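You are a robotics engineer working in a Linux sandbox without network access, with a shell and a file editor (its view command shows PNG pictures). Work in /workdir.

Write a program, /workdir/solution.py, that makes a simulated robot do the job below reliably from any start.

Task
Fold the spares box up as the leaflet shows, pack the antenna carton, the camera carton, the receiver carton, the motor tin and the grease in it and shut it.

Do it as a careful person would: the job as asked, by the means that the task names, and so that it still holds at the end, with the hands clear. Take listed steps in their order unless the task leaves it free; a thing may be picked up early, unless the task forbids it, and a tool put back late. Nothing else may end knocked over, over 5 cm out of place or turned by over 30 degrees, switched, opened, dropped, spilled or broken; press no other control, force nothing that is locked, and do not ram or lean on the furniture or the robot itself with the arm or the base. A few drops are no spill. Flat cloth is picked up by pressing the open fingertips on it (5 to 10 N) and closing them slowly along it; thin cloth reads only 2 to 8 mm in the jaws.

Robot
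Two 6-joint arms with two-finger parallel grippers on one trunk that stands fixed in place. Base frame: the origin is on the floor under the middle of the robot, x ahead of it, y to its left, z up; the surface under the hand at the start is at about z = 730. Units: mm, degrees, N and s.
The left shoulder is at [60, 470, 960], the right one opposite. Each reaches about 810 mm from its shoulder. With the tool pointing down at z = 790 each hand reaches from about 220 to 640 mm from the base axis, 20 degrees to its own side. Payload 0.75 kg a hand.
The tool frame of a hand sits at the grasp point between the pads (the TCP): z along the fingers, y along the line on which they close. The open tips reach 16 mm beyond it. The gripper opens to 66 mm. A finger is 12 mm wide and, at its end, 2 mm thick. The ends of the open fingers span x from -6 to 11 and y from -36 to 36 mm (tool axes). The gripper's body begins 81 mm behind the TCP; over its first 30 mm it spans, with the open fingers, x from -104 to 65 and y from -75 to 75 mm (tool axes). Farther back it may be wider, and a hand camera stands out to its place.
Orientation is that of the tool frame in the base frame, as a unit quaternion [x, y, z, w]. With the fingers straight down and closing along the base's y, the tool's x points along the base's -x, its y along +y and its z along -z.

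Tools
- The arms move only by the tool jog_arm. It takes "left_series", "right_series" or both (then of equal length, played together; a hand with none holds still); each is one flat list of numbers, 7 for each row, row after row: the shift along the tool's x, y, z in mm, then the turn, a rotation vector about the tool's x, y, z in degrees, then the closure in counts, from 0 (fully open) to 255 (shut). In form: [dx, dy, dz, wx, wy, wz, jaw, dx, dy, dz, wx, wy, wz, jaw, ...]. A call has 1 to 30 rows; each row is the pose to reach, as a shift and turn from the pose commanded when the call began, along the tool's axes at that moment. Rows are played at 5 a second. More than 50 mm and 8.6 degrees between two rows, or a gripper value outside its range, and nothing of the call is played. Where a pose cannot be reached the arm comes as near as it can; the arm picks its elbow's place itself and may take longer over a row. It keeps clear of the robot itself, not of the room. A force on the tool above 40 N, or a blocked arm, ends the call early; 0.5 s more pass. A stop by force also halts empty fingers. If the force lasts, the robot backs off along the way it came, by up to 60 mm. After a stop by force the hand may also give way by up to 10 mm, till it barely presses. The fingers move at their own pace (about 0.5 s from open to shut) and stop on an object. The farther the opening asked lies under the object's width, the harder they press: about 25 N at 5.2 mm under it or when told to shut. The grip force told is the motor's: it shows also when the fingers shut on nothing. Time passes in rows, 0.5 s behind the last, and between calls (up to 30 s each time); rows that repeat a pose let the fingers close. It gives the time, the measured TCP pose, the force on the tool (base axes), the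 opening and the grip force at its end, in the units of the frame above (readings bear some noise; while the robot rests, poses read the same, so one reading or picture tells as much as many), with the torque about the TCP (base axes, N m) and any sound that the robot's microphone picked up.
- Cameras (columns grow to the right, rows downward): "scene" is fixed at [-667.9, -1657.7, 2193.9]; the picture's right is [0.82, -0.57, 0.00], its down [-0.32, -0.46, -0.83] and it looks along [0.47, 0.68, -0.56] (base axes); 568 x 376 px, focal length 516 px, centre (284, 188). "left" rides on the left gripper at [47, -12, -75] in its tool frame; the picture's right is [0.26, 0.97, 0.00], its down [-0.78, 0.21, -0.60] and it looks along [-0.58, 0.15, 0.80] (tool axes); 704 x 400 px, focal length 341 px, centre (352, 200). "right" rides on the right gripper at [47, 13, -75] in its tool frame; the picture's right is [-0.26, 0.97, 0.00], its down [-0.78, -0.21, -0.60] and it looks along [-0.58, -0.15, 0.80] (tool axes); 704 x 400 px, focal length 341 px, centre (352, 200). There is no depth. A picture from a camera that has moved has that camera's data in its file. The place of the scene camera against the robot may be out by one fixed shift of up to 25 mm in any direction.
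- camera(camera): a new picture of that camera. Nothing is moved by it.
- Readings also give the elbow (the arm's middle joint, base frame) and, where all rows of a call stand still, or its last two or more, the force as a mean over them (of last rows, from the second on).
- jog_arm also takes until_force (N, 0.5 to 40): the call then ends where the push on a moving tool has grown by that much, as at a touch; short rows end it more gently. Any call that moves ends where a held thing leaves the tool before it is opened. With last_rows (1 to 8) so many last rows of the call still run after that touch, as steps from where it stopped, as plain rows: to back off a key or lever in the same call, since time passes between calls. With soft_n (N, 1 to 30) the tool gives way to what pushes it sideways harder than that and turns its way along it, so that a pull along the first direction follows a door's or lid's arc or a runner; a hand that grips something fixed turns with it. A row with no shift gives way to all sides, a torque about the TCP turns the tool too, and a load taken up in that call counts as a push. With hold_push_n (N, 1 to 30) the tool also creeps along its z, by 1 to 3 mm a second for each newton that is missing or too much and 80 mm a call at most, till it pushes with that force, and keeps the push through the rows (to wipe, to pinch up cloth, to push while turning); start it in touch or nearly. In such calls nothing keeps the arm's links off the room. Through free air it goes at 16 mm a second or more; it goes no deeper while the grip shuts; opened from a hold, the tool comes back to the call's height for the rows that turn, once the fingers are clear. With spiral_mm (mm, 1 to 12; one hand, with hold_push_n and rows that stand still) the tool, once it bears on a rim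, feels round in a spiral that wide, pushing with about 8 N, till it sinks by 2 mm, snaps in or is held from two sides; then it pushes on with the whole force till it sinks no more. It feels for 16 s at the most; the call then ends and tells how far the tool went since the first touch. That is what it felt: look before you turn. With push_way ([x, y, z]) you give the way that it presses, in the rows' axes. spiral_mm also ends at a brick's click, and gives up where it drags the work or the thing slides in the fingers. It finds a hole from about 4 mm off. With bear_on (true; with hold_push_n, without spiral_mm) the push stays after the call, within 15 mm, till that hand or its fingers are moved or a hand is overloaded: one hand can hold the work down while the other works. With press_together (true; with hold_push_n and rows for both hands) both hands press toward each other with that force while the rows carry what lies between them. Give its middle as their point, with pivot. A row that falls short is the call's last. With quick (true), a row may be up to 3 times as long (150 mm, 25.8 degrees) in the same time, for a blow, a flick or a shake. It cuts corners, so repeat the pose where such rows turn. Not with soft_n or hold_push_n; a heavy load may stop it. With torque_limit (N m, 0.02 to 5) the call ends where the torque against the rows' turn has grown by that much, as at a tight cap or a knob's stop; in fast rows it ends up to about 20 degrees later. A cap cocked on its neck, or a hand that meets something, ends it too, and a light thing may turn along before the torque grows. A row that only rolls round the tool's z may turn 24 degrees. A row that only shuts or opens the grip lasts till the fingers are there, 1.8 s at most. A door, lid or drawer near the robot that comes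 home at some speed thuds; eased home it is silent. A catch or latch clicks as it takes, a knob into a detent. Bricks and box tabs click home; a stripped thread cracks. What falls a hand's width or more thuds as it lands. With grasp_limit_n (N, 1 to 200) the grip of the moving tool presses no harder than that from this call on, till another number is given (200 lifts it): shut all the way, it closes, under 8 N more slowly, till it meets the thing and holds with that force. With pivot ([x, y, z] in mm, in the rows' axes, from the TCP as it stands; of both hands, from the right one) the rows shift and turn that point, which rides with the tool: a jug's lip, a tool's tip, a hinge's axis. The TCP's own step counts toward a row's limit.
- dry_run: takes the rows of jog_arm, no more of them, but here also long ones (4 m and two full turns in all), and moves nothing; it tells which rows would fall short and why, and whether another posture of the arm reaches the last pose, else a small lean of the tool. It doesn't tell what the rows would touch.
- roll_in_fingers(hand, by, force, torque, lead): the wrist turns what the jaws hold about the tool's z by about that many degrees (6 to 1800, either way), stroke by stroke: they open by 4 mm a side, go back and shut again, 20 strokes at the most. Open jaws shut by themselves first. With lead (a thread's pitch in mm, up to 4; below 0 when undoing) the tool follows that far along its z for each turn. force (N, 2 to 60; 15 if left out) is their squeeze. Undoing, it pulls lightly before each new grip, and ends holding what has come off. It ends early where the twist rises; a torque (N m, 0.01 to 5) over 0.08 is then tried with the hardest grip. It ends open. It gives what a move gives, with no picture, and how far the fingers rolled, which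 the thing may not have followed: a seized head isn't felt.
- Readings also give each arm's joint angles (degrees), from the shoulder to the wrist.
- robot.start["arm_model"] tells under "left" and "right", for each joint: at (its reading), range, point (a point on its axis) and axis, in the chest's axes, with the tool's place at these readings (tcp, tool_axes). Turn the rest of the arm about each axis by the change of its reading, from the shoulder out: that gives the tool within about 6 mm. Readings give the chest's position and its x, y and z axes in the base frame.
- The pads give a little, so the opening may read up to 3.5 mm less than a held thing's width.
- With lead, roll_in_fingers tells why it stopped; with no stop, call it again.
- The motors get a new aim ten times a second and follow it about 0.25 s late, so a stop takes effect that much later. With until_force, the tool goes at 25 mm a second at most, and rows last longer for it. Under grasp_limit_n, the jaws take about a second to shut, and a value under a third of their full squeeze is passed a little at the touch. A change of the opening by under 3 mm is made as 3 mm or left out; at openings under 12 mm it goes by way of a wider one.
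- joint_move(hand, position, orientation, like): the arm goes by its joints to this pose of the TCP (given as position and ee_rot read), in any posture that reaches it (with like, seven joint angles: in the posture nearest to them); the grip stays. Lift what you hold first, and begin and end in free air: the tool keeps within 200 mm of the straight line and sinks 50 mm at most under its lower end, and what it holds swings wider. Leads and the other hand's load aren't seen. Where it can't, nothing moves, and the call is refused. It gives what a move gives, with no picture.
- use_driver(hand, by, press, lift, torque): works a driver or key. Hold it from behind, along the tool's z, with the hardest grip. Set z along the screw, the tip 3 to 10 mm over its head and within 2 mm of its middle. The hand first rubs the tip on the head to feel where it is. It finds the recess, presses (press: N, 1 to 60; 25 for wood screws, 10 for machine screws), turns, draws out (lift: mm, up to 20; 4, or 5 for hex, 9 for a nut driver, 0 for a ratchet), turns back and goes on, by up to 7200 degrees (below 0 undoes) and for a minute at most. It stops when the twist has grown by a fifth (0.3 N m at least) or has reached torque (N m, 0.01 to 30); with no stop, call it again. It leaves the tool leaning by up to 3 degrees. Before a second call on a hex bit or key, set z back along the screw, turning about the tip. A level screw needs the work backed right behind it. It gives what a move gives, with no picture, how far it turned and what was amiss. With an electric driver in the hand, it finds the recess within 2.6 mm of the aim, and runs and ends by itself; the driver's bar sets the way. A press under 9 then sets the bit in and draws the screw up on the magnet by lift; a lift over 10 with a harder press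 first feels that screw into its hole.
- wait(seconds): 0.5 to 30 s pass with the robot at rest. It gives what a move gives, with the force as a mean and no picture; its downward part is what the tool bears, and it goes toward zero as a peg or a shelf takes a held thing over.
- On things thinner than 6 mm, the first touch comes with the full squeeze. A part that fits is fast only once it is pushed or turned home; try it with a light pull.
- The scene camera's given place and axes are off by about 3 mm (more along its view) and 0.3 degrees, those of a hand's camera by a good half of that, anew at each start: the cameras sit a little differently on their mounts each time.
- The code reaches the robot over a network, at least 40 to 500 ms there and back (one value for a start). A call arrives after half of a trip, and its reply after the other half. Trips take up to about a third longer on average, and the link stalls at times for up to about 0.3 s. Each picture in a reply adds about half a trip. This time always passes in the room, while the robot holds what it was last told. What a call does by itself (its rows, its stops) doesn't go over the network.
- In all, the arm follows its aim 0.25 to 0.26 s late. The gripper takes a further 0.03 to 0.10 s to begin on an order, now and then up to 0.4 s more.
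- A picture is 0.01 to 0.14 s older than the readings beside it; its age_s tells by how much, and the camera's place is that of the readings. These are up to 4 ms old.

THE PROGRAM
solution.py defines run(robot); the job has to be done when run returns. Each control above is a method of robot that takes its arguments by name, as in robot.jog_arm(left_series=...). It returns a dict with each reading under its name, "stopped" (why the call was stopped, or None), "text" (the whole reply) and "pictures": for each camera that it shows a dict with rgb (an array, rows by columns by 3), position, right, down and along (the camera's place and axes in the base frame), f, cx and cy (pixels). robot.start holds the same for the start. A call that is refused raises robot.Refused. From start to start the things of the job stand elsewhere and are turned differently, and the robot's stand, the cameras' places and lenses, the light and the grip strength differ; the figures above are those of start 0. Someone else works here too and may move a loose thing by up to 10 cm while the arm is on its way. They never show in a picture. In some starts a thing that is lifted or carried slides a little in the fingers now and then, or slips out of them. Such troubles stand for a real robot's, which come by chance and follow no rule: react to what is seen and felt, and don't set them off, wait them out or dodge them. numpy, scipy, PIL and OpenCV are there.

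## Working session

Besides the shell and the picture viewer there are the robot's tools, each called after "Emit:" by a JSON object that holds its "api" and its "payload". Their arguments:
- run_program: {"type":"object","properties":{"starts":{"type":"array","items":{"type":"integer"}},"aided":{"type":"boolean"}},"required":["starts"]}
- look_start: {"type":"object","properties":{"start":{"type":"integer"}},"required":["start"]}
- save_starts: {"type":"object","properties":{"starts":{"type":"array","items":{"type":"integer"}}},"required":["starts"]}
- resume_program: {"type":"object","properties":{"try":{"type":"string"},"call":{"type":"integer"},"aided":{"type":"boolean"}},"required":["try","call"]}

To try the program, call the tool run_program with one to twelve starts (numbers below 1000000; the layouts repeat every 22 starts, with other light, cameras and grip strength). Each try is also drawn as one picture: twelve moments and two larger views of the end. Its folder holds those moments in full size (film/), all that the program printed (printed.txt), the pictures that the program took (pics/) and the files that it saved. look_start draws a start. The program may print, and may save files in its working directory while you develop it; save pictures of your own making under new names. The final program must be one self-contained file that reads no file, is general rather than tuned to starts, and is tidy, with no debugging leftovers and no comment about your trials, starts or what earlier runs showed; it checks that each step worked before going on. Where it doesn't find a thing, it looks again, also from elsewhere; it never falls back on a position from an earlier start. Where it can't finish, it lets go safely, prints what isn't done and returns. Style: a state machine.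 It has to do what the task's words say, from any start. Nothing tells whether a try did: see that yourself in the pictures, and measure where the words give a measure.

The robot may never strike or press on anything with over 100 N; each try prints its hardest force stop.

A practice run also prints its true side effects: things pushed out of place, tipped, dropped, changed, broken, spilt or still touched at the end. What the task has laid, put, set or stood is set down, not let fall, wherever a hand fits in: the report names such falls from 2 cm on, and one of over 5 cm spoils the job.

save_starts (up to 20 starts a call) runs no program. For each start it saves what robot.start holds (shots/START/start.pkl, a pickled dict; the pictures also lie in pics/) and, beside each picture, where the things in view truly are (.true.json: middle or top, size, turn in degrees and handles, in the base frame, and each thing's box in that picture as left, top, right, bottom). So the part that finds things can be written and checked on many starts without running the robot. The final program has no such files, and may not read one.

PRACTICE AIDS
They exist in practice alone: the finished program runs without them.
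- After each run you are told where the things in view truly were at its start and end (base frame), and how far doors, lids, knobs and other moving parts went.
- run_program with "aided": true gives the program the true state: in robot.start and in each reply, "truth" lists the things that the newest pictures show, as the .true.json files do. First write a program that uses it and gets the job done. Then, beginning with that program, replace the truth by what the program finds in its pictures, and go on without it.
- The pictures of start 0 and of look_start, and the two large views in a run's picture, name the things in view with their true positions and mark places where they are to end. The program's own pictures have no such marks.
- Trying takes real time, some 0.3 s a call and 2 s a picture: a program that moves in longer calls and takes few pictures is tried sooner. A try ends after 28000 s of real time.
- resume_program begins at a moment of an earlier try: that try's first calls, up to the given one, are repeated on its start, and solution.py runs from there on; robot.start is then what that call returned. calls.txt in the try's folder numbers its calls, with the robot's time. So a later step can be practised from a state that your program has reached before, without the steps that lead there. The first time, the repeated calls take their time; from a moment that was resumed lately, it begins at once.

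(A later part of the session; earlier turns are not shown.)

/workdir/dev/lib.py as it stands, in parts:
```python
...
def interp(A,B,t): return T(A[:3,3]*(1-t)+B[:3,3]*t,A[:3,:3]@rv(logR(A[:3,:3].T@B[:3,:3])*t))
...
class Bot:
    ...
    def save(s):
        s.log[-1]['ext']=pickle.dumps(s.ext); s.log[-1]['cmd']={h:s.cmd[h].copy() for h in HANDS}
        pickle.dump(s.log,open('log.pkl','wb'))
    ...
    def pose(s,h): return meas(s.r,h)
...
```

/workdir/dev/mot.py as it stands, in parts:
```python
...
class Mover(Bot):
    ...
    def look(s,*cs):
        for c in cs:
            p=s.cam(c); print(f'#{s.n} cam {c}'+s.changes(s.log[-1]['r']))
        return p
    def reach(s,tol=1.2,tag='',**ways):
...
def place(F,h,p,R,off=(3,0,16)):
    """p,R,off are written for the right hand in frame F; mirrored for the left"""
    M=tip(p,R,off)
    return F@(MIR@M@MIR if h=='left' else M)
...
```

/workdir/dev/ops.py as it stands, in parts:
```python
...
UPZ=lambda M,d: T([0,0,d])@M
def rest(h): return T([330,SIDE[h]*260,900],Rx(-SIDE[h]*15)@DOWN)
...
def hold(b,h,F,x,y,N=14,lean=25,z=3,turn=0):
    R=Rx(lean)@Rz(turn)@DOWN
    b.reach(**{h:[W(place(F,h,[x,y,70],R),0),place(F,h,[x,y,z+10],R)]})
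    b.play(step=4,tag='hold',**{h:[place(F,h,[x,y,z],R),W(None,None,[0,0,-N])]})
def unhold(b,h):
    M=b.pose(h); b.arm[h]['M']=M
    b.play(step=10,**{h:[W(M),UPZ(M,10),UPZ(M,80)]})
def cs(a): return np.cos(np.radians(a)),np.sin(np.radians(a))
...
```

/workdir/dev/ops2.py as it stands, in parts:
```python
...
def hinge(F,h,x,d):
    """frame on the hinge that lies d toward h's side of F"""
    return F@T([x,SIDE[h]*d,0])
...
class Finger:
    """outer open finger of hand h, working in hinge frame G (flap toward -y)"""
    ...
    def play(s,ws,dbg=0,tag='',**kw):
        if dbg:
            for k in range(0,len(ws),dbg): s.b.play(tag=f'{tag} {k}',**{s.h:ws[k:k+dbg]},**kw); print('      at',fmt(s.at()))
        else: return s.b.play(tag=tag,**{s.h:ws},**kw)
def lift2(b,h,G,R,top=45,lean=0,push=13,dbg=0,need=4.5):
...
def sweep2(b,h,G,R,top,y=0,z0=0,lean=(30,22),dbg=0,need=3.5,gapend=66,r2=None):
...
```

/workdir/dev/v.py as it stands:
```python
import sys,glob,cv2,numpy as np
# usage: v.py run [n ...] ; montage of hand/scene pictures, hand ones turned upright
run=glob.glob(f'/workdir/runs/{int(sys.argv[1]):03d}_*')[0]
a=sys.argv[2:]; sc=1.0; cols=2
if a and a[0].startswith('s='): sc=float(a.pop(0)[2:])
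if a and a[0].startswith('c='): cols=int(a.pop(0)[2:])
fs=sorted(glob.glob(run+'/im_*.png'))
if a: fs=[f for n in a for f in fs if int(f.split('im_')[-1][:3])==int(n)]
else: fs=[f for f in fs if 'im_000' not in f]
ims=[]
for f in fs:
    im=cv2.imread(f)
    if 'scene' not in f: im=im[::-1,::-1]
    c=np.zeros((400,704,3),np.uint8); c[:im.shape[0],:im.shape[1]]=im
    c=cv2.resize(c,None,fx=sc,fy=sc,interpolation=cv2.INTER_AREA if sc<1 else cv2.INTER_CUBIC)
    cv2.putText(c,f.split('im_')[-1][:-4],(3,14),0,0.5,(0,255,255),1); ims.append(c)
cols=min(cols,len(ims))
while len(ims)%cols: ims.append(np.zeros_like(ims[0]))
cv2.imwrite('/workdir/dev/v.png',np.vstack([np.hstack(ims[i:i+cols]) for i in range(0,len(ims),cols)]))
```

Emit:
{"api": "resume_program", "payload": {"try": "010_start6", "call": 55, "aided": true}}

```text
start 6: the program ran to its end; ended at 164 s after 34 calls; force stops 0; side effects: spares box is still touched; picture: runs/015_start6/film.png
truly, at the start (base frame, mm): spares box middle [322.0, 60.0, 731.0], turned -90.0 degrees; antenna carton middle [547.0, -234.0, 740.0], turned 53.0 degrees; spares box inside top [324.0, 60.0, 733.0], turned -90.0 degrees; camera carton middle [442.0, 286.0, 740.0], turned 54.0 degrees; receiver carton middle [334.0, 242.0, 739.0], turned 167.0 degrees; motor tin middle [316.0, -153.0, 741.0], turned -92.0 degrees; grease middle [427.0, -118.0, 740.0], turned 28.0 degrees; spares box right side middle [321.0, -49.0, 731.0], turned to 0.0 degrees (shut 90.0, open 0.0); spares box right back ear middle [405.0, -50.0, 731.0], turned to 0.0 degrees (shut 90.0, open 0.0); spares box right front ear middle [235.0, -49.0, 731.0], turned to -0.0 degrees (shut 90.0, open 0.0); spares box left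 side middle [323.0, 169.0, 731.0], turned to 0.0 degrees (shut 90.0, open 0.0); spares box left back ear middle [406.0, 168.0, 731.0], turned to 0.0 degrees (shut 90.0, open 0.0); spares box right lid wing middle [487.0, -40.0, 731.0], turned to 0.0 degrees (shut 90.0, open 0.0); spares box left front ear middle [236.0, 169.0, 731.0], turned to -0.0 degrees (shut 90.0, open 0.0); spares box back wall middle [406.0, 59.0, 731.0], turned to -0.0 degrees (shut 90.0, open 0.0); spares box left lid wing middle [489.0, 157.0, 731.0], turned to 0.0 degrees (shut 90.0, open 0.0)
truly, at the end (base frame, mm): spares box middle [336.0, 3.0, 731.0], turned -89.0 degrees; antenna carton middle [547.0, -234.0, 740.0], turned 53.0 degrees; spares box inside top [338.0, 4.0, 733.0], turned -89.0 degrees; camera carton middle [487.0, 301.0, 740.0], turned 53.0 degrees; receiver carton middle [495.0, 382.0, 739.0], turned 166.0 degrees; motor tin middle [440.0, -332.0, 741.0], turned -92.0 degrees; grease middle [509.0, -333.0, 740.0], turned 27.0 degrees; spares box right side middle [339.0, -91.0, 753.0], turned to 70.0 degrees (shut 90.0, open 0.0); spares box left side middle [334.0, 98.0, 753.0], turned to 69.8 degrees (shut 90.0, open 0.0); spares box right back ear middle [422.0, -89.0, 752.0], turned to -1.2 degrees (shut 90.0, open 0.0); spares box back wall middle [421.0, 5.0, 731.0], turned to 0.1 degrees (shut 90.0, open 0.0); spares box front wall middle [252.0, 2.0, 732.0], turned to 0.1 degrees (shut 90.0, open 0.0); spares box right front ear middle [252.0, -93.0, 752.0], turned to -1.1 degrees (shut 90.0, open 0.0); spares box left back ear middle [418.0, 100.0, 752.0], turned to -1.4 degrees (shut 90.0, open 0.0); spares box left front ear middle [248.0, 96.0, 752.0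], turned to -1.4 degrees (shut 90.0, open 0.0); spares box wall top middle [226.0, 1.0, 732.0], turned to -0.0 degrees (shut 90.0, open 0.0)
truly, parts that move: spares box right side turns from 90 (shut) to 0 (open) degrees: 0 at the start, 0 to 135.5 on the way, 70 at the end; spares box right back ear turns from 90 (shut) to 0 (open) degrees: 0 at the start, -2 to 0.2 on the way, -1.2 at the end; spares box right front ear turns from 90 (shut) to 0 (open) degrees: -0 at the start, -2 to -0 on the way, -1.1 at the end; spares box left side turns from 90 (shut) to 0 (open) degrees: 0 at the start, 0 to 135 on the way, 69.8 at the end; spares box left back ear turns from 90 (shut) to 0 (open) degrees: 0 at the start, -1.4 to 0.1 on the way, -1.4 at the end; spares box right lid wing turns from 90 (shut) to 0 (open) degrees: 0 at the start, 0 to 0.1 on the way, 0.1 at the end; spares box left front ear turns from 90 (shut) to 0 (open) degrees: -0 at the start, -1.4 to -0 on the way, -1.4 at the end; spares box back wall turns from 90 (shut) to 0 (open) degrees: -0 at the start, -0 to 0.1 on the way, 0.1 at the end
   table z -0.3 edge at [-1.0 2.2 0.0]
#60 lift 0 |R e=[-1.1 0.4 -1.4] F=[6 -8 -2] g=66 box=[334 3 731]@1
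      at [-0.7 -43.0 0.1]
#61 lift 2 |R e=[-1.0 0.1 -2.8] F=[7 -8 -6] g=66 RS=6
      at [-0.6 -42.7 5.1]
#62 lift 4 |R e=[-0.9 -0.6 -3.7] F=[7 -9 -4] g=66 RS=15
      at [-0.5 -41.3 11.8]
#63 lift 6 |R e=[-0.6 -0.9 -2.5] F=[6 -8 -1] g=66 box=[334 4 731]@1 RS=27
      at [-0.3 -38.3 20.2]
#64 lift 8 |R e=[-0.4 -1.4 -1.7] F=[4 -6 1] g=66 RS=37
      at [-0.4 -34.1 27.5]
#65 lift 10 |R e=[-0.2 -0.8 -0.4] F=[3 -6 2] g=66 RS=44
      at [-0.2 -30.6 31.5]
   r=45.7 a=44
#66 let go |R e=[0.9 -0.3 -0.6] F=[5 6 -5] g=66 RS=18
#70 sweep 135 |R e=[0.7 -0.5 -1.1] F=[-4 -9 7] g=66 RS=136 RBE=-2 RFE=-2
#71 back |R e=[-2.2 0.5 -1.6] F=[1 0 -5] g=66 RS=70
#78 hold |R e=[0.1 2.1 -0.8] F=[-4 -5 24] g=0 box=[336 4 731]@1
   table z 0.3 edge at [-1.0 -0.6 -0.1]
#84 lift |L e=[0.9 -3.3 3.7] F=[5 2 3] g=66 box=[336 3 731]@1 LS=52
   r=45.7 a=51
#85 let go |L e=[0.9 -0.6 0.6] F=[6 -5 -4] g=66 LS=22
#88 sweep 135 |L e=[1.0 -0.2 -0.0] F=[-5 9 6] g=66 LS=135 LBE=-1 LFE=-1
#89 back |L e=[0.1 -0.1 -0.2] F=[0 1 -6] g=66 LS=70
```

```bash
cd /workdir; cat >> dev/ops2.py <<'EOF'
def ear(b,h,F,end,sigma0=70,sigma=76,top=152,r=34,zt=27,dbg=0):
    """end=-1 front, +1 back"""
    def P(e,sg=sigma,z=zt):
        S=T([end*58,-86,1.5],Rx(90-sg))@T(R=Rz(end*e))
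        M=S@tip([end*r,0,z],Rz(0 if end>0 else 180)@DOWN)
        return F@(MIR@M@MIR if h=='left' else M)
    A=P(0,sigma0,75)
    q=ik(h,A,b.q(h))
    b.reach(turn=8,**{h:[W(A,36),P(0,sigma0,50)]})
    b.play(step=10,tag='pinch',**{h:[W(P(0,sigma0)),W(None,0),W(None,0),W(None,0)]})
    es=list(np.arange(0,top,8.))+[top]
    ws=[W(P(e)) for e in es]
    if dbg:
        for k in range(0,len(ws),dbg): b.play(turn=8,tag=f'e{es[k:k+dbg][-1]}',**{h:ws[k:k+dbg]})
    else: b.play(turn=8,tag=f'ear {top}',hold=1,**{h:ws})
    e0=0.6*(top-14)
    b.play(turn=8,tag='back',**{h:[W(P(e)) for e in np.linspace(top,e0,9)]+[W(P(e0,sigma0),20),W(None,20)]})
    b.play(step=12,tag='up',**{h:P(e0,sigma0,80)})
EOF
cat > solution.py <<'EOF'
import sys; sys.path.insert(0,'/workdir/dev')
from ops2 import *
def run(robot):
    b=Mover(robot,('015_start6',89))
    try:
        F=b.box()
        b.play(left=rest('left'))
        unhold(b,'right'); hold(b,'right',F,-25,-52,N=10,lean=32)
        F=b.box()
        ear(b,'left',F,1,dbg=4)
        b.play(left=UPZ(b.pose('left'),30))
        b.look('scene')
        b.play(turn=8,left=T([300,200,880],Rz(-150)@DOWN))
        unhold(b,'right'); hold(b,'right',F,25,-52,N=10,lean=32)
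        F=b.box()
        ear(b,'left',F,-1,dbg=4)
        b.look('left')
    finally: b.save()
EOF
```

```text
(no output)
```

Emit:
{"api": "resume_program", "payload": {"try": "015_start6", "call": 89, "aided": true}}

```text
start 6: the program ran to its end; ended at 226 s after 36 calls; force stops 0; side effects: spares box is still touched; picture: runs/016_start6/film.png
truly, at the start (base frame, mm): spares box middle [322.0, 60.0, 731.0], turned -90.0 degrees; antenna carton middle [547.0, -234.0, 740.0], turned 53.0 degrees; spares box inside top [324.0, 60.0, 733.0], turned -90.0 degrees; camera carton middle [442.0, 286.0, 740.0], turned 54.0 degrees; receiver carton middle [334.0, 242.0, 739.0], turned 167.0 degrees; motor tin middle [316.0, -153.0, 741.0], turned -92.0 degrees; grease middle [427.0, -118.0, 740.0], turned 28.0 degrees; spares box right side middle [321.0, -49.0, 731.0], turned to 0.0 degrees (shut 90.0, open 0.0); spares box right back ear middle [405.0, -50.0, 731.0], turned to 0.0 degrees (shut 90.0, open 0.0); spares box right front ear middle [235.0, -49.0, 731.0], turned to -0.0 degrees (shut 90.0, open 0.0); spares box left side middle [323.0, 169.0, 731.0], turned to 0.0 degrees (shut 90.0, open 0.0); spares box left back ear middle [406.0, 168.0, 731.0], turned to 0.0 degrees (shut 90.0, open 0.0); spares box right lid wing middle [487.0, -40.0, 731.0], turned to 0.0 degrees (shut 90.0, open 0.0); spares box left front ear middle [236.0, 169.0, 731.0], turned to -0.0 degrees (shut 90.0, open 0.0); spares box back wall middle [406.0, 59.0, 731.0], turned to -0.0 degrees (shut 90.0, open 0.0); spares box left lid wing middle [489.0, 157.0, 731.0], turned to 0.0 degrees (shut 90.0, open 0.0)
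truly, at the end (base frame, mm): spares box middle [338.0, 6.0, 731.0], turned -88.0 degrees; antenna carton middle [547.0, -234.0, 740.0], turned 53.0 degrees; spares box inside top [339.0, 6.0, 733.0], turned -88.0 degrees; camera carton middle [487.0, 301.0, 740.0], turned 53.0 degrees; receiver carton middle [495.0, 382.0, 739.0], turned 166.0 degrees; motor tin middle [440.0, -332.0, 741.0], turned -92.0 degrees; grease middle [509.0, -333.0, 740.0], turned 27.0 degrees; spares box right side middle [340.0, -92.0, 751.0], turned to 61.0 degrees (shut 90.0, open 0.0); spares box left front ear middle [272.0, 72.0, 762.0], turned to 78.4 degrees (shut 90.0, open 0.0); spares box back wall middle [422.0, 8.0, 732.0], turned to 0.2 degrees (shut 90.0, open 0.0); spares box left side middle [335.0, 100.0, 753.0], turned to 70.2 degrees (shut 90.0, open 0.0); spares box right front ear middle [254.0, -95.0, 751.0], turned to -1.1 degrees (shut 90.0, open 0.0); spares box front wall middle [254.0, 3.0, 732.0], turned to 0.1 degrees (shut 90.0, open 0.0); spares box left back ear middle [399.0, 78.0, 761.0], turned to 79.0 degrees (shut 90.0, open 0.0); spares box wall top middle [228.0, 3.0, 732.0], turned to -0.0 degrees (shut 90.0, open 0.0); spares box right lid wing middle [506.0, -88.0, 732.0], turned to 0.1 degrees (shut 90.0, open 0.0)
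truly, parts that move: spares box right side turns from 90 (shut) to 0 (open) degrees: 0 at the start, 0 to 135.5 on the way, 61 at the end; spares box right back ear turns from 90 (shut) to 0 (open) degrees: 0 at the start, -2 to 0.2 on the way, -1.1 at the end; spares box right front ear turns from 90 (shut) to 0 (open) degrees: -0 at the start, -2 to -0 on the way, -1.1 at the end; spares box left side turns from 90 (shut) to 0 (open) degrees: 0 at the start, 0 to 135 on the way, 70.2 at the end; spares box left back ear turns from 90 (shut) to 0 (open) degrees: 0 at the start, -1.4 to 152.1 on the way, 79 at the end; spares box right lid wing turns from 90 (shut) to 0 (open) degrees: 0 at the start, 0 to 0.1 on the way, 0.1 at the end; spares box left front ear turns from 90 (shut) to 0 (open) degrees: -0 at the start, -1.4 to 150.7 on the way, 78.4 at the end; spares box back wall turns from 90 (shut) to 0 (open) degrees: -0 at the start, -0 to 0.2 on the way, 0.2 at the end
#95 hold |R e=[2.5 0.6 -0.9] F=[-2 -3 13] g=0 box=[337 4 731]@1 RS=61
#99 pinch |L e=[1.7 1.1 1.7] F=[-5 6 4] g=2 box=[338 4 731]@1 LBE=2 LS=71
#100 e24.0 |L e=[0.6 1.6 0.8] F=[-7 6 1] g=2 box=[337 5 731]@1 LBE=24 LS=77
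#101 e56.0 |L e=[0.8 1.7 0.4] F=[7 -6 -0] g=2 LBE=56
#102 e88.0 |L e=[1.0 2.1 0.3] F=[6 -5 -5] g=2 LBE=88
#103 e120.0 |L e=[1.6 2.5 0.4] F=[6 -6 -1] g=2 LBE=120
#104 e152 |L e=[1.8 2.5 0.5] F=[7 -6 -3] g=2 LBE=152
#105 back |L e=[-0.1 1.5 -0.9] F=[7 -6 -5] g=20 LBE=79 LS=70
#106 up |L e=[-1.7 1.0 -0.6] F=[7 -6 -4] g=20
#108 cam scene
#114 hold |R e=[1.1 1.2 -0.9] F=[-3 -3 16] g=0
#117 pinch |L e=[0.8 -0.2 -1.0] F=[-4 9 7] g=2 box=[338 5 731]@2 LFE=0 LS=72
#118 e24.0 |L e=[-0.5 0.9 -1.6] F=[-1 5 -1] g=2 LFE=22 LS=77
#119 e56.0 |L e=[-1.0 -0.5 -1.8] F=[-4 4 1] g=2 LFE=53
#120 e88.0 |L e=[-0.5 -0.8 -0.5] F=[-2 3 -1] g=2 box=[338 5 732]@2 LFE=86
#121 e120.0 |L e=[0.6 -0.9 -0.9] F=[-3 3 -1] g=2 LFE=118
#122 e152 |L e=[1.7 0.1 -1.0] F=[6 -8 -5] g=2 box=[338 5 731]@2 LFE=151
#123 back |L e=[0.2 1.1 -2.4] F=[4 -7 -4] g=20 box=[338 6 731]@2 LFE=78 LS=70
#124 up |L e=[-0.8 0.4 -2.0] F=[4 -4 -4] g=20
#125 cam left
```

```bash
cd /workdir
cat > solution.py <<'EOF'
import sys; sys.path.insert(0,'/workdir/dev')
from ops2 import *
def run(robot):
    b=Mover(robot,('016_start6',125))
    try:
        b.play(left=UPZ(b.pose('left'),30)); b.play(turn=8,left=rest('left'))
        unhold(b,'right'); b.play(right=rest('right'))
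        F=b.box()
        hold(b,'left',F,0,-35,N=10,lean=25)
        ear(b,'right',b.box(),1,top=156)
        b.play(turn=8,right=T([300,-200,880],Rz(150)@DOWN))
        ear(b,'right',b.box(),-1,top=156)
        b.play(right=UPZ(b.pose('right'),30)); b.play(turn=8,right=rest('right'))
        unhold(b,'left'); b.play(left=UPZ(b.pose('left'),30))
        hold(b,'left',b.box(),170,-35,N=14,lean=30)
        h='right'; G=hinge(b.box(),h,174,80.5)
        y,z0=lift2(b,h,G,36.5,lean=10,push=15)
        sweep2(b,h,G,36.5,172,y,z0,gapend=14,dbg=4)
        b.look('scene')
    finally: b.save()
EOF
```

```text
(no output)
```

Emit:
{"api": "resume_program", "payload": {"try": "016_start6", "call": 125, "aided": true}}

```text
start 6: the program ran to its end; ended at 323 s after 46 calls; force stops 0; side effects: spares box lid is still touched; picture: runs/017_start6/film.png
truly, at the start (base frame, mm): spares box middle [322.0, 60.0, 731.0], turned -90.0 degrees; antenna carton middle [547.0, -234.0, 740.0], turned 53.0 degrees; spares box inside top [324.0, 60.0, 733.0], turned -90.0 degrees; camera carton middle [442.0, 286.0, 740.0], turned 54.0 degrees; receiver carton middle [334.0, 242.0, 739.0], turned 167.0 degrees; motor tin middle [316.0, -153.0, 741.0], turned -92.0 degrees; grease middle [427.0, -118.0, 740.0], turned 28.0 degrees; spares box right side middle [321.0, -49.0, 731.0], turned to 0.0 degrees (shut 90.0, open 0.0); spares box right back ear middle [405.0, -50.0, 731.0], turned to 0.0 degrees (shut 90.0, open 0.0); spares box right front ear middle [235.0, -49.0, 731.0], turned to -0.0 degrees (shut 90.0, open 0.0); spares box left side middle [323.0, 169.0, 731.0], turned to 0.0 degrees (shut 90.0, open 0.0); spares box left back ear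 middle [406.0, 168.0, 731.0], turned to 0.0 degrees (shut 90.0, open 0.0); spares box right lid wing middle [487.0, -40.0, 731.0], turned to 0.0 degrees (shut 90.0, open 0.0); spares box left front ear middle [236.0, 169.0, 731.0], turned to -0.0 degrees (shut 90.0, open 0.0); spares box back wall middle [406.0, 59.0, 731.0], turned to -0.0 degrees (shut 90.0, open 0.0); spares box left lid wing middle [489.0, 157.0, 731.0], turned to 0.0 degrees (shut 90.0, open 0.0)
truly, at the end (base frame, mm): spares box middle [341.0, 7.0, 732.0], turned -89.0 degrees; antenna carton middle [547.0, -234.0, 740.0], turned 53.0 degrees; spares box inside top [343.0, 7.0, 733.0], turned -89.0 degrees; camera carton middle [487.0, 301.0, 740.0], turned 53.0 degrees; motor tin middle [440.0, -332.0, 741.0], turned -92.0 degrees; spares box lid middle [504.0, 9.0, 731.0], turned to 0.1 degrees (shut 90.0, open 0.0); spares box left lid wing middle [506.0, 108.0, 731.0], turned to 0.3 degrees (shut 90.0, open 0.0); spares box lid flap middle [579.0, 10.0, 731.0], turned to 0.2 degrees (shut 90.0, open 0.0); spares box right lid wing middle [508.0, -89.0, 733.0], turned to 4.0 degrees (shut 90.0, open 0.0); spares box back wall middle [425.0, 8.0, 731.0], turned to -0.1 degrees (shut 90.0, open 0.0); spares box left back ear middle [403.0, 79.0, 761.0], turned to 78.9 degrees (shut 90.0, open 0.0); spares box right back ear middle [404.0, -62.0, 761.0], turned to 80.8 degrees (shut 90.0, open 0.0); spares box left side middle [340.0, 102.0, 753.0], turned to 70.1 degrees (shut 90.0, open 0.0); spares box right side middle [342.0, -87.0, 753.0], turned to 70.4 degrees (shut 90.0, open 0.0); box leaflet middle [707.0, 66.0, 863.0], turned -87.0 degrees; spares box left front ear middle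 [276.0, 74.0, 762.0], turned to 78.3 degrees (shut 90.0, open 0.0)
truly, parts that move: spares box right side turns from 90 (shut) to 0 (open) degrees: 0 at the start, 0 to 75.4 on the way, 70.4 at the end; spares box right back ear turns from 90 (shut) to 0 (open) degrees: 0 at the start, 0 to 80.8 on the way, 80.8 at the end; spares box right front ear turns from 90 (shut) to 0 (open) degrees: -0 at the start, -1.1 to 154.8 on the way, 82.2 at the end; spares box left side turns from 90 (shut) to 0 (open) degrees: 0 at the start, 0 to 77.1 on the way, 70.1 at the end; spares box left back ear turns from 90 (shut) to 0 (open) degrees: 0 at the start, -1.4 to 152.1 on the way, 78.9 at the end; spares box right lid wing turns from 90 (shut) to 0 (open) degrees: 0 at the start, 0 to 4 on the way, 4 at the end; spares box left front ear turns from 90 (shut) to 0 (open) degrees: -0 at the start, -1.4 to 150.7 on the way, 78.3 at the end; spares box back wall turns from 90 (shut) to 0 (open) degrees: -0 at the start, -0.1 to 0.2 on the way, -0.1 at the end
#133 hold |L e=[2.0 1.1 -0.0] F=[-3 4 18] g=0 box=[339 6 731]@2
#137 pinch |R e=[1.7 -0.4 -1.3] F=[-1 -2 3] g=2 RS=71
#138 ear 156 |R e=[-2.2 0.8 -0.4] F=[4 6 -2] g=2 box=[339 6 731]@1 RS=75
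#139 back |R e=[-0.4 -2.7 -4.9] F=[7 7 -4] g=20 box=[338 5 731]@1 RS=70
#140 up |R e=[-1.7 -1.6 -5.0] F=[7 7 -4] g=20
#143 pinch |R e=[1.1 1.4 0.3] F=[-1 -4 4] g=2 box=[339 5 731]@1 RFE=2
#144 ear 156 |R e=[-1.1 -0.1 -0.2] F=[6 7 -3] g=2 RFE=155 RS=75
#145 back |R e=[-0.7 -1.8 -1.7] F=[4 7 -4] g=20 RFE=82 RS=70
#146 up |R e=[-0.6 -1.9 -1.9] F=[4 7 -4] g=20
#154 hold |L e=[1.2 -1.0 1.1] F=[-2 2 22] g=0 box=[339 4 732]@1
   table z -0.1 edge at [1.4 0.1 -0.1]
#160 lift |R e=[-24.4 30.2 -3.4] F=[12 10 -4] g=66 box=[341 8 732]@1 RW=4
   r=22.6 a=104
#161 let go |R e=[1.4 -0.2 -3.3] F=[12 8 -5] g=66 box=[341 7 732]@1
#164 sweep 172 0 |R e=[-1.4 1.9 -1.3] F=[5 5 -5] g=66
      at [-1.4 -24.2 11.5]
#165 sweep 172 4 |R e=[-3.1 5.9 4.3] F=[-10 -6 2] g=66
      at [-3.0 -8.7 27.0]
#166 sweep 172 8 |R e=[-8.5 10.8 3.8] F=[-11 -9 2] g=66
      at [-8.1 9.8 30.7]
#167 sweep 172 12 |R e=[-10.1 9.5 -3.1] F=[-0 -0 3] g=43
      at [-10.0 22.3 20.9]
#168 sweep 172 16 |R e=[-8.6 3.7 -8.0] F=[-10 -8 3] g=14
      at [-8.8 26.1 6.0]
#169 sweep 172 20 |R e=[-5.0 3.0 -3.8] F=[-9 -8 7] g=14
      at [-5.2 28.2 2.7]
#170 back |R e=[-0.2 -0.9 -4.9] F=[1 0 -5] g=66
#171 cam scene RBE=81
```

```bash
cd /workdir; cat > solution.py <<'EOF'
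import sys; sys.path.insert(0,'/workdir/dev')
from ops2 import *
def run(robot):
    b=Mover(robot,('017_start6',151))
    try:
        hold(b,'left',b.box(),170,-18,N=18,lean=34)
        h='right'; G=hinge(b.box(),h,174,80.5)
        y,z0=lift2(b,h,G,36.5,lean=10,push=17,dbg=1)
        sweep2(b,h,G,36.5,172,y,z0,gapend=14,dbg=4)
    finally: b.save()
EOF
sed -n 145,156p runs/017_start6/calls.txt | cut -c1-100
```

```text
145 276.5 s jog_arm
146 278.2 s jog_arm
147 279.3 s jog_arm
148 282.4 s jog_arm
149 285.0 s jog_arm
150 286.3 s jog_arm
151 289.4 s jog_arm
152 290.3 s jog_arm
153 291.1 s jog_arm
154 293.0 s jog_arm
155 296.5 s jog_arm
156 297.4 s jog_arm
```

Emit:
{"api": "resume_program", "payload": {"try": "017_start6", "call": 151, "aided": true}}

```text
start 6: the program ran to its end; ended at 332 s after 31 calls; force stops 0; side effects: spares box lid is still touched; picture: runs/018_start6/film.png
truly, at the start (base frame, mm): spares box middle [322.0, 60.0, 731.0], turned -90.0 degrees; antenna carton middle [547.0, -234.0, 740.0], turned 53.0 degrees; spares box inside top [324.0, 60.0, 733.0], turned -90.0 degrees; camera carton middle [442.0, 286.0, 740.0], turned 54.0 degrees; receiver carton middle [334.0, 242.0, 739.0], turned 167.0 degrees; motor tin middle [316.0, -153.0, 741.0], turned -92.0 degrees; grease middle [427.0, -118.0, 740.0], turned 28.0 degrees; spares box right side middle [321.0, -49.0, 731.0], turned to 0.0 degrees (shut 90.0, open 0.0); spares box right back ear middle [405.0, -50.0, 731.0], turned to 0.0 degrees (shut 90.0, open 0.0); spares box right front ear middle [235.0, -49.0, 731.0], turned to -0.0 degrees (shut 90.0, open 0.0); spares box left side middle [323.0, 169.0, 731.0], turned to 0.0 degrees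 (shut 90.0, open 0.0); spares box left back ear middle [406.0, 168.0, 731.0], turned to 0.0 degrees (shut 90.0, open 0.0); spares box right lid wing middle [487.0, -40.0, 731.0], turned to 0.0 degrees (shut 90.0, open 0.0); spares box left front ear middle [236.0, 169.0, 731.0], turned to -0.0 degrees (shut 90.0, open 0.0); spares box back wall middle [406.0, 59.0, 731.0], turned to -0.0 degrees (shut 90.0, open 0.0); spares box left lid wing middle [489.0, 157.0, 731.0], turned to 0.0 degrees (shut 90.0, open 0.0)
truly, at the end (base frame, mm): spares box middle [340.0, 6.0, 732.0], turned -89.0 degrees; antenna carton middle [547.0, -234.0, 740.0], turned 53.0 degrees; spares box inside top [342.0, 6.0, 733.0], turned -89.0 degrees; camera carton middle [487.0, 301.0, 740.0], turned 53.0 degrees; receiver carton middle [495.0, 382.0, 739.0], turned 166.0 degrees; motor tin middle [440.0, -332.0, 741.0], turned -92.0 degrees; spares box lid middle [503.0, 9.0, 731.0], turned to 0.1 degrees (shut 90.0, open 0.0); spares box right lid wing middle [507.0, -73.0, 748.0], turned to 90.8 degrees (shut 90.0, open 0.0); spares box lid flap middle [578.0, 10.0, 731.0], turned to 0.3 degrees (shut 90.0, open 0.0); spares box left lid wing middle [505.0, 107.0, 731.0], turned to 0.3 degrees (shut 90.0, open 0.0); spares box back wall middle [424.0, 8.0, 731.0], turned to -0.1 degrees (shut 90.0, open 0.0); spares box left back ear middle [402.0, 78.0, 761.0], turned to 78.9 degrees (shut 90.0, open 0.0); spares box right back ear middle [404.0, -63.0, 761.0], turned to 80.8 degrees (shut 90.0, open 0.0); spares box left side middle [339.0, 101.0, 753.0], turned to 70.1 degrees (shut 90.0, open 0.0); spares box right side middle [342.0, -88.0, 753.0], turned to 70.4 degrees (shut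 90.0, open 0.0); box leaflet middle [707.0, 66.0, 863.0], turned -87.0 degrees
truly, parts that move: spares box right side turns from 90 (shut) to 0 (open) degrees: 0 at the start, 0 to 75.4 on the way, 70.4 at the end; spares box right back ear turns from 90 (shut) to 0 (open) degrees: 0 at the start, 0 to 80.8 on the way, 80.8 at the end; spares box right front ear turns from 90 (shut) to 0 (open) degrees: -0 at the start, -1.1 to 154.8 on the way, 82.2 at the end; spares box left side turns from 90 (shut) to 0 (open) degrees: 0 at the start, 0 to 70.2 on the way, 70.1 at the end; spares box left back ear turns from 90 (shut) to 0 (open) degrees: 0 at the start, 0 to 79 on the way, 78.9 at the end; spares box right lid wing turns from 90 (shut) to 0 (open) degrees: 0 at the start, 0 to 172 on the way, 90.8 at the end; spares box left front ear turns from 90 (shut) to 0 (open) degrees: -0 at the start, -0 to 78.4 on the way, 78.4 at the end; spares box back wall turns from 90 (shut) to 0 (open) degrees: -0 at the start, -0.1 to 0.2 on the way, -0.1 at the end
#155 hold |L e=[1.0 0.2 1.2] F=[-4 4 29] g=0 box=[339 5 732]@1
   table z 0.8 edge at [-0.0 -1.1 -0.1]
#161 lift 0 |R e=[-0.2 0.8 -0.7] F=[1 -18 -1] g=66
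      at [0.3 -37.0 0.2]
#162 lift 1 |R e=[-0.2 1.0 -1.8] F=[10 -11 -6] g=66 box=[340 6 732]@1
      at [0.4 -36.5 0.2]
#163 lift 2 |R e=[-0.0 1.2 -3.0] F=[18 -4 -6] g=66 RW=2
      at [0.6 -36.3 1.1]
#164 lift 3 |R e=[-0.0 1.1 -2.3] F=[18 -6 -4] g=66 RW=7
      at [0.7 -36.0 4.7]
#165 lift 4 |R e=[-0.0 1.4 -1.1] F=[16 -8 -4] g=66 RW=14
      at [0.5 -35.0 9.2]
#166 lift 5 |R e=[0.2 0.7 -3.8] F=[18 -6 -3] g=66
      at [0.7 -34.8 9.6]
#167 lift 6 |R e=[-0.1 0.1 -5.5] F=[16 -5 -4] g=66 RW=17
      at [0.6 -34.4 11.0]
#168 lift 7 |R e=[0.2 -0.3 -4.4] F=[16 -6 -1] g=66 box=[340 7 732]@1 RW=24
      at [0.7 -33.1 14.7]
#169 lift 8 |R e=[-0.1 0.9 -1.3] F=[14 -4 0] g=66 RW=34
      at [0.5 -30.1 20.5]
#170 lift 9 |R e=[0.2 4.4 3.6] F=[12 -4 3] g=66 RW=48
      at [0.9 -24.5 27.7]
#171 lift 10 |R e=[-0.2 7.1 5.6] F=[14 1 3] g=66 RW=58
      at [0.7 -19.4 31.9]
   r=36.0 a=59
#172 let go |R e=[1.6 -0.7 -1.8] F=[12 7 -4] g=66 RW=26
#176 sweep 172 0 |R e=[-0.7 -2.5 -4.9] F=[0 -0 -6] g=66 RW=27
      at [-0.9 -30.0 8.8]
#177 sweep 172 4 |R e=[0.2 -3.1 -1.6] F=[-12 -9 1] g=66 box=[340 6 732]@1 RW=54
      at [0.0 -19.3 22.2]
#178 sweep 172 8 |R e=[2.2 -4.2 -1.1] F=[-11 -12 3] g=66 RW=78
      at [1.9 -6.8 26.8]
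#179 sweep 172 12 |R e=[0.3 -3.3 -3.6] F=[-4 -7 5] g=43 RW=114
      at [0.0 7.8 21.3]
#180 sweep 172 16 |R e=[-2.1 0.8 -4.5] F=[-6 -6 6] g=14 RW=160
      at [-2.2 22.0 10.4]
#181 sweep 172 20 |R e=[-1.5 -0.1 -1.9] F=[-3 -6 14] g=15 RW=172
      at [-1.7 23.5 5.3]
#182 back |R e=[-1.4 -0.4 -6.7] F=[2 1 -5] g=64 RW=91
```

```bash
cd /workdir
cat >> dev/ops2.py <<'EOF'
def turnbox(b,h,F2,sigma=86):
    F=b.box()
    def P(F,sg,z=28):
        M=T([0,-86,1.5],Rx(90-sg))@tip([0,0,z],DOWN)
        return F@(MIR@M@MIR if h=='left' else M)
    b.reach(turn=8,**{h:[W(P(F,70,80),30),P(F,70,50)]})
    b.play(step=10,tag='pinch',**{h:[W(P(F,70)),W(None,0),W(None,0),W(P(F,sigma))]})
    b.play(step=12,turn=5,tag='turn',**{h:[P(interp(F,F2,t),sigma) for t in np.linspace(0,1,7)[1:]]})
    b.play(step=10,tag='free',**{h:[W(P(F2,sigma),34),W(P(F2,sigma,80))]})
def roll(b,h,G,dbg=0):
    """G: frame on the front wall hinge"""
    f=Finger(b,h,G)
    def B(y,z,lean,gap,fy=0,fz=0):
        return W(place(G,h,[0,y,z],Rx(lean)@DOWN,(3,gap/2+1,16)),gap,vec(G,h,[0,fy,fz]))
    r=72
    def S(a):
        c,s_=cs(a); ft=np.interp(a,[40,90],[0,3])
        return B(-r*c-3*s_,1.5+r*s_-3*c,20,50,ft*s_,ft*c)
    b.reach(**{h:[B(-110,110,20,50),B(-110,42,20,50)]})
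    f.play([S(a) for a in np.arange(45,91,9)],dbg,'upright',step=8)
    def Rl(t):
        c,s_=cs(t); h2=np.array([0,46.4])+7.6*np.array(cs(t/2))[::-1]
        p=h2+24*np.array([s_,c])+2.5*np.array([-c,s_]); ft=np.interp(t,[0,30,180],[3,7,7])
        lean=np.interp(t,[60,150],[20,3])
        gap=np.interp(t,[0,60,90],[50,45,p[0]+3]) if t<90 else p[0]+2
        return B(p[0],p[1],lean,gap,ft*c*(t<90),-ft*s_)
    f.play([Rl(t) for t in np.arange(10,171,10)],dbg,'roll',step=8)
    f.play([B(5.5,21,2,0)]*4,0,'squeeze')
    f.play([B(12,21,2,18),B(12,21,2,18),B(12,70,2,18)],0,'open',step=12)
EOF
cat > solution.py <<'EOF'
import sys; sys.path.insert(0,'/workdir/dev')
from ops2 import *
def run(robot):
    b=Mover(robot,('018_start6',182))
    try:
        b.play(right=rest('right')); unhold(b,'left'); b.play(left=rest('left'))
        hold(b,'right',b.box(),170,-18,N=18,lean=34)
        h='left'; G=hinge(b.box(),h,174,80.5)
        y,z0=lift2(b,h,G,36.5,lean=10,push=17)
        sweep2(b,h,G,36.5,172,y,z0,gapend=14)
        b.play(left=rest('left')); unhold(b,'right'); b.play(right=rest('right'))
        turnbox(b,'left',T([335,-30,730],Rz(90)))
        b.play(left=UPZ(b.pose('left'),30)); b.play(turn=8,left=rest('left'))
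        F=b.box()@T(R=Rz(-90))
        hold(b,'left',F,0,-30,N=18,lean=34)
        h='right'; G=hinge(b.box()@T(R=Rz(-90)),h,0,61.5)
        y,z0=lift2(b,h,G,95.5,top=35,lean=10,push=9,need=3,dbg=3)
        sweep2(b,h,G,95.5,90,y,z0,r2=74,need=2.5,dbg=4)
        b.look('scene')
        roll(b,h,G,dbg=3)
        b.look('right')
    finally: b.save()
EOF
```

```text
(no output)
```

Emit:
{"api": "resume_program", "payload": {"try": "018_start6", "call": 182, "aided": true}}

```text
start 6: the program ran to its end; ended at 458 s after 61 calls; force stops 0; side effects: spares box is still touched; spares box inner is still touched; picture: runs/019_start6/film.png
truly, at the start (base frame, mm): spares box middle [322.0, 60.0, 731.0], turned -90.0 degrees; antenna carton middle [547.0, -234.0, 740.0], turned 53.0 degrees; spares box inside top [324.0, 60.0, 733.0], turned -90.0 degrees; camera carton middle [442.0, 286.0, 740.0], turned 54.0 degrees; receiver carton middle [334.0, 242.0, 739.0], turned 167.0 degrees; motor tin middle [316.0, -153.0, 741.0], turned -92.0 degrees; grease middle [427.0, -118.0, 740.0], turned 28.0 degrees; spares box right side middle [321.0, -49.0, 731.0], turned to 0.0 degrees (shut 90.0, open 0.0); spares box right back ear middle [405.0, -50.0, 731.0], turned to 0.0 degrees (shut 90.0, open 0.0); spares box right front ear middle [235.0, -49.0, 731.0], turned to -0.0 degrees (shut 90.0, open 0.0); spares box left side middle [323.0, 169.0, 731.0], turned to 0.0 degrees (shut 90.0, open 0.0); spares box left back ear middle [406.0, 168.0, 731.0], turned to 0.0 degrees (shut 90.0, open 0.0); spares box right lid wing middle [487.0, -40.0, 731.0], turned to 0.0 degrees (shut 90.0, open 0.0); spares box left front ear middle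 [236.0, 169.0, 731.0], turned to -0.0 degrees (shut 90.0, open 0.0); spares box back wall middle [406.0, 59.0, 731.0], turned to -0.0 degrees (shut 90.0, open 0.0); spares box left lid wing middle [489.0, 157.0, 731.0], turned to 0.0 degrees (shut 90.0, open 0.0)
truly, at the end (base frame, mm): spares box middle [339.0, -28.0, 731.0], turned 0.0 degrees; antenna carton middle [547.0, -234.0, 740.0], turned 53.0 degrees; spares box inside top [339.0, -26.0, 733.0], turned 0.0 degrees; camera carton middle [487.0, 301.0, 740.0], turned 53.0 degrees; receiver carton middle [495.0, 382.0, 739.0], turned 166.0 degrees; motor tin middle [440.0, -332.0, 741.0], turned -92.0 degrees; grease middle [509.0, -333.0, 740.0], turned 27.0 degrees; spares box inner wall middle [340.0, -84.0, 791.0], turned to 1.6 degrees (shut 90.0, open 0.0); spares box wall top middle [340.0, -104.0, 775.0], turned to 72.7 degrees (shut 90.0, open 0.0); spares box back wall middle [339.0, 56.0, 731.0], turned to 0.3 degrees (shut 90.0, open 0.0); spares box front wall middle [340.0, -98.0, 753.0], turned to 67.8 degrees (shut 90.0, open 0.0); spares box right back ear middle [418.0, 35.0, 764.0], turned to 80.7 degrees (shut 90.0, open 0.0); spares box left back ear middle [260.0, 35.0, 764.0], turned to 78.8 degrees (shut 90.0, open 0.0); spares box left front ear middle [263.0, -83.0, 766.0], turned to 97.6 degrees (shut 90.0, open 0.0); spares box right side middle [439.0, -27.0, 750.0], turned to 54.5 degrees (shut 90.0, open 0.0); spares box left side middle [240.0, -29.0, 750.0], turned to 54.3 degrees (shut 90.0, open 0.0)
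truly, parts that move: spares box right side turns from 90 (shut) to 0 (open) degrees: 0 at the start, 0 to 70.5 on the way, 54.5 at the end; spares box right back ear turns from 90 (shut) to 0 (open) degrees: 0 at the start, 0 to 80.8 on the way, 80.7 at the end; spares box right front ear turns from 90 (shut) to 0 (open) degrees: -0 at the start, -0 to 170.2 on the way, 97.7 at the end; spares box left side turns from 90 (shut) to 0 (open) degrees: 0 at the start, 0 to 86.3 on the way, 54.3 at the end; spares box left back ear turns from 90 (shut) to 0 (open) degrees: 0 at the start, 0 to 78.8 on the way, 78.8 at the end; spares box right lid wing turns from 90 (shut) to 0 (open) degrees: 0 at the start, 0 to 172 on the way, 90.7 at the end; spares box left front ear turns from 90 (shut) to 0 (open) degrees: -0 at the start, -0 to 170.2 on the way, 97.6 at the end; spares box back wall turns from 90 (shut) to 0 (open) degrees: -0 at the start, -1.1 to 0.3 on the way, 0.3 at the end
#194 lift |L e=[1.8 7.2 -14.6] F=[17 2 -6] g=66 box=[341 2 732]@1 LW=17
   r=35.5 a=19
#195 let go |L e=[0.6 0.1 -3.9] F=[11 -7 -4] g=66 LW=5
#199 sweep 172 |L e=[0.8 1.9 0.4] F=[-5 6 14] g=14 box=[342 3 732]@1 LW=172
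#200 back |L e=[-2.6 2.7 -8.3] F=[0 -1 -6] g=64 LW=92
#205 pinch |L e=[-0.4 1.5 -0.9] F=[-4 6 2] g=2 box=[343 4 732]@1 tilt=1 LS=86
#206 turn |L e=[0.1 2.2 -1.4] F=[-3 10 2] g=2 box=[337 -27 733]@90 tilt=1 LS=85 BW=-1 FW=1
#207 free |L e=[0.9 2.8 -5.5] F=[-1 1 -5] g=34 box=[337 -27 732]@90 LS=70
#212 hold |L e=[2.6 0.7 -0.4] F=[-4 7 29] g=0 box=[337 -28 731]@90 BW=0
   table z 0.0 edge at [-2.2 1.7 -0.0]
#218 lift 0 |R e=[-2.3 0.1 -1.3] F=[6 -4 -5] g=66 IW=1 WT=2 FW=4
      at [-2.1 -93.4 7.2]
#219 lift 3 |R e=[-2.4 2.4 1.0] F=[5 -4 -2] g=66 IW=12 WT=14 FW=9
      at [-2.2 -85.6 33.7]
#220 lift 6 |R e=[-3.1 4.2 0.9] F=[-0 -3 -5] g=66 IW=11 FW=27
      at [-2.8 -72.2 55.7]
   r=92.5 a=37
#221 let go |R e=[-0.6 -0.1 0.4] F=[6 5 -4] g=66 IW=-0 WT=-0 FW=7
#225 sweep 90 0 |R e=[1.9 -2.6 -1.2] F=[0 -2 -7] g=66 box=[338 -28 731]@90 IW=5 WT=6 FW=24
      at [1.9 -80.2 37.4]
#226 sweep 90 4 |R e=[2.2 -1.9 0.4] F=[-4 -7 2] g=66 IW=7 WT=8 FW=53
      at [2.1 -42.5 66.9]
#227 sweep 90 8 |R e=[1.7 -0.5 0.7] F=[-4 -7 1] g=66 IW=6 WT=7 FW=87 RFE=88 RS=69 LS=68 LFE=88
      at [1.7 -0.0 76.0]
#228 back |R e=[-0.6 0.1 -0.2] F=[0 2 -4] g=66 IW=1 FW=41 RFE=82 WT=1 LFE=78
#229 cam scene
#233 upright 0 |R e=[1.7 1.5 4.2] F=[-2 -2 -3] g=50 box=[339 -28 731]@90 IW=3 WT=3 FW=68
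      at [1.7 -82.0 51.0]
#234 upright 3 |R e=[-0.3 1.7 -0.4] F=[-5 -6 1] g=50 IW=4 WT=5 FW=88 RFE=89 LFE=89
      at [-0.2 -49.5 55.6]
#235 roll 0 |R e=[-2.6 3.8 -0.5] F=[-4 -7 3] g=47 IW=7 WT=9 FW=97 LFE=108 RFE=111
      at [-2.7 -29.7 58.7]
#236 roll 3 |R e=[-2.0 0.4 -4.0] F=[-4 -6 7] g=44 WT=12 IW=9 FW=106 LFE=138 RFE=142 RS=65
      at [-2.0 -19.3 47.7]
#237 roll 6 |R e=[-0.8 -2.2 -2.5] F=[-4 -7 13] g=31 WT=32 IW=8 FW=111 LFE=151 RFE=153 RS=62
      at [-1.0 -4.2 43.9]
#238 roll 9 |R e=[-1.0 3.9 1.4] F=[-3 -3 12] g=31 WT=66 FW=115 IW=6 LFE=158 RFE=158 RS=56
      at [-0.9 1.0 36.8]
#239 roll 12 |R e=[-1.0 11.5 8.3] F=[-4 -0 13] g=25 WT=82 FW=117 IW=5 LFE=164 RFE=164 RS=52
      at [-0.6 8.4 35.4]
#240 roll 15 |R e=[-0.6 13.3 10.1] F=[2 8 17] g=17 WT=112 FW=113 LFE=170 RFE=170 RS=54
      at [-0.2 10.5 32.8]
#241 squeeze |R e=[-0.5 11.2 13.7] F=[-6 -7 18] g=11 WT=130 FW=107 IW=-9 LFE=169 RFE=169
#242 open |R e=[0.7 -1.6 -3.9] F=[0 1 -4] g=17 IW=2 WT=73 FW=68 RFE=98 LFE=98
#243 cam right
```

```bash
cd /workdir; python3 dev/v.py 19 229 243
```

```text
(no output)
```

View /workdir/dev/v.png

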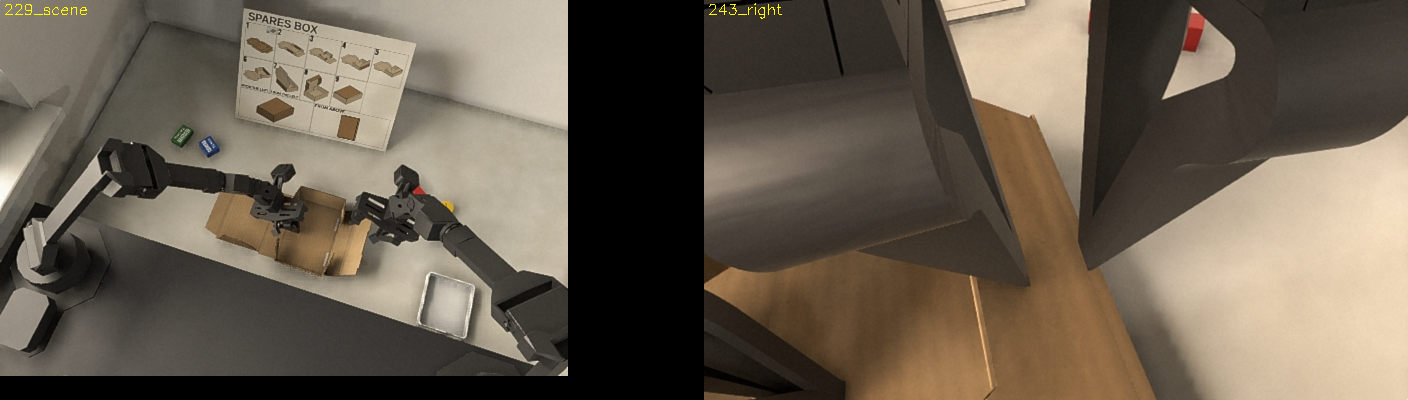

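```bash
cd /workdir
cat >> dev/ops2.py <<'EOF'
def chain(fw,wt,iw):
    """H2 point and direction of inner wall in hinge frame (y,z)"""
    d=lambda a: np.array([-cs(a)[0],cs(a)[1]])
    return np.array([0,1.5])+45*d(fw)+7.6*d(fw+wt), d(fw+wt+iw)
def crease_inner(b,h,G,fw0=41,fw1=18,top=84,rho=14,dbg=0):
    def P(fw,wt,iw,rho=rho,gap=None):
        p,d=chain(fw,wt,iw); p=p+rho*d
        return W(place(G,h,[0,*p],Rx(90-fw-wt-iw)@DOWN),gap)
    b.reach(**{h:[P(fw0,0,0,75,36),P(fw0,0,0,55)]})
    b.play(step=10,tag='pinch',**{h:[P(fw0,0,0),W(None,0),W(None,0),W(None,0)]})
    ws=[P(fw0+(fw1-fw0)*t,min(10,60*t),top*t) for t in np.linspace(0,1,13)[1:]]
    Finger(b,h,G).play(ws,dbg,'crease')
    b.play(tag='back',**{h:[P(fw0-10,0,45),P(fw0-10,0,45,gap=20),P(fw0-10,0,45,gap=20),P(fw0-10,0,45,70)]})
def roll2(b,h,G,dbg=0,fw0=38):
    f=Finger(b,h,G)
    def B(y,z,lean,gap,fy=0,fz=0):
        return W(place(G,h,[0,y,z],Rx(lean)@DOWN,(3,gap/2+1,16)),gap,vec(G,h,[0,fy,fz]))
    def P(fw,wt,iw,rho,lean,ft,gap=None):
        p,d=chain(fw,wt,iw); n=np.array([d[1],-d[0]]); p=p+rho*d-2.5*n
        return B(*p,lean,gap or p[0]+3,ft*n[0]*(n[0]>0),ft*n[1])
    b.reach(**{h:[B(-62,110,20,30),B(-62,52,20,30)]})
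    f.play([P(fw0+(90-fw0)*t,5*t,40+18*t,24,20,4*t,30) for t in np.linspace(0,1,7)],dbg,'upright',step=8)
    ws=[P(90,5+7*t,58+22*t,24,20,4+5*t,32) for t in np.linspace(0,1,4)[1:]]
    ws+=[P(90,12+73*t,80,24+7*t,20-17*t,9) for t in np.linspace(0,1,9)[1:]]
    f.play(ws,dbg,'roll',step=8)
    f.play([B(5.5,19,2,0)]*4,0,'squeeze')
    f.play([B(12,19,2,18),B(12,19,2,18),B(12,70,2,18)],0,'open',step=12)
EOF
cat > solution.py <<'EOF'
import sys; sys.path.insert(0,'/workdir/dev')
from ops2 import *
def run(robot):
    b=Mover(robot,('019_start6',228))
    try:
        h='right'; G=hinge(b.box()@T(R=Rz(-90)),h,0,61.5)
        crease_inner(b,h,G,dbg=3)
        roll2(b,h,G,dbg=2)
    finally: b.save()
EOF
```

```text
(no output)
```

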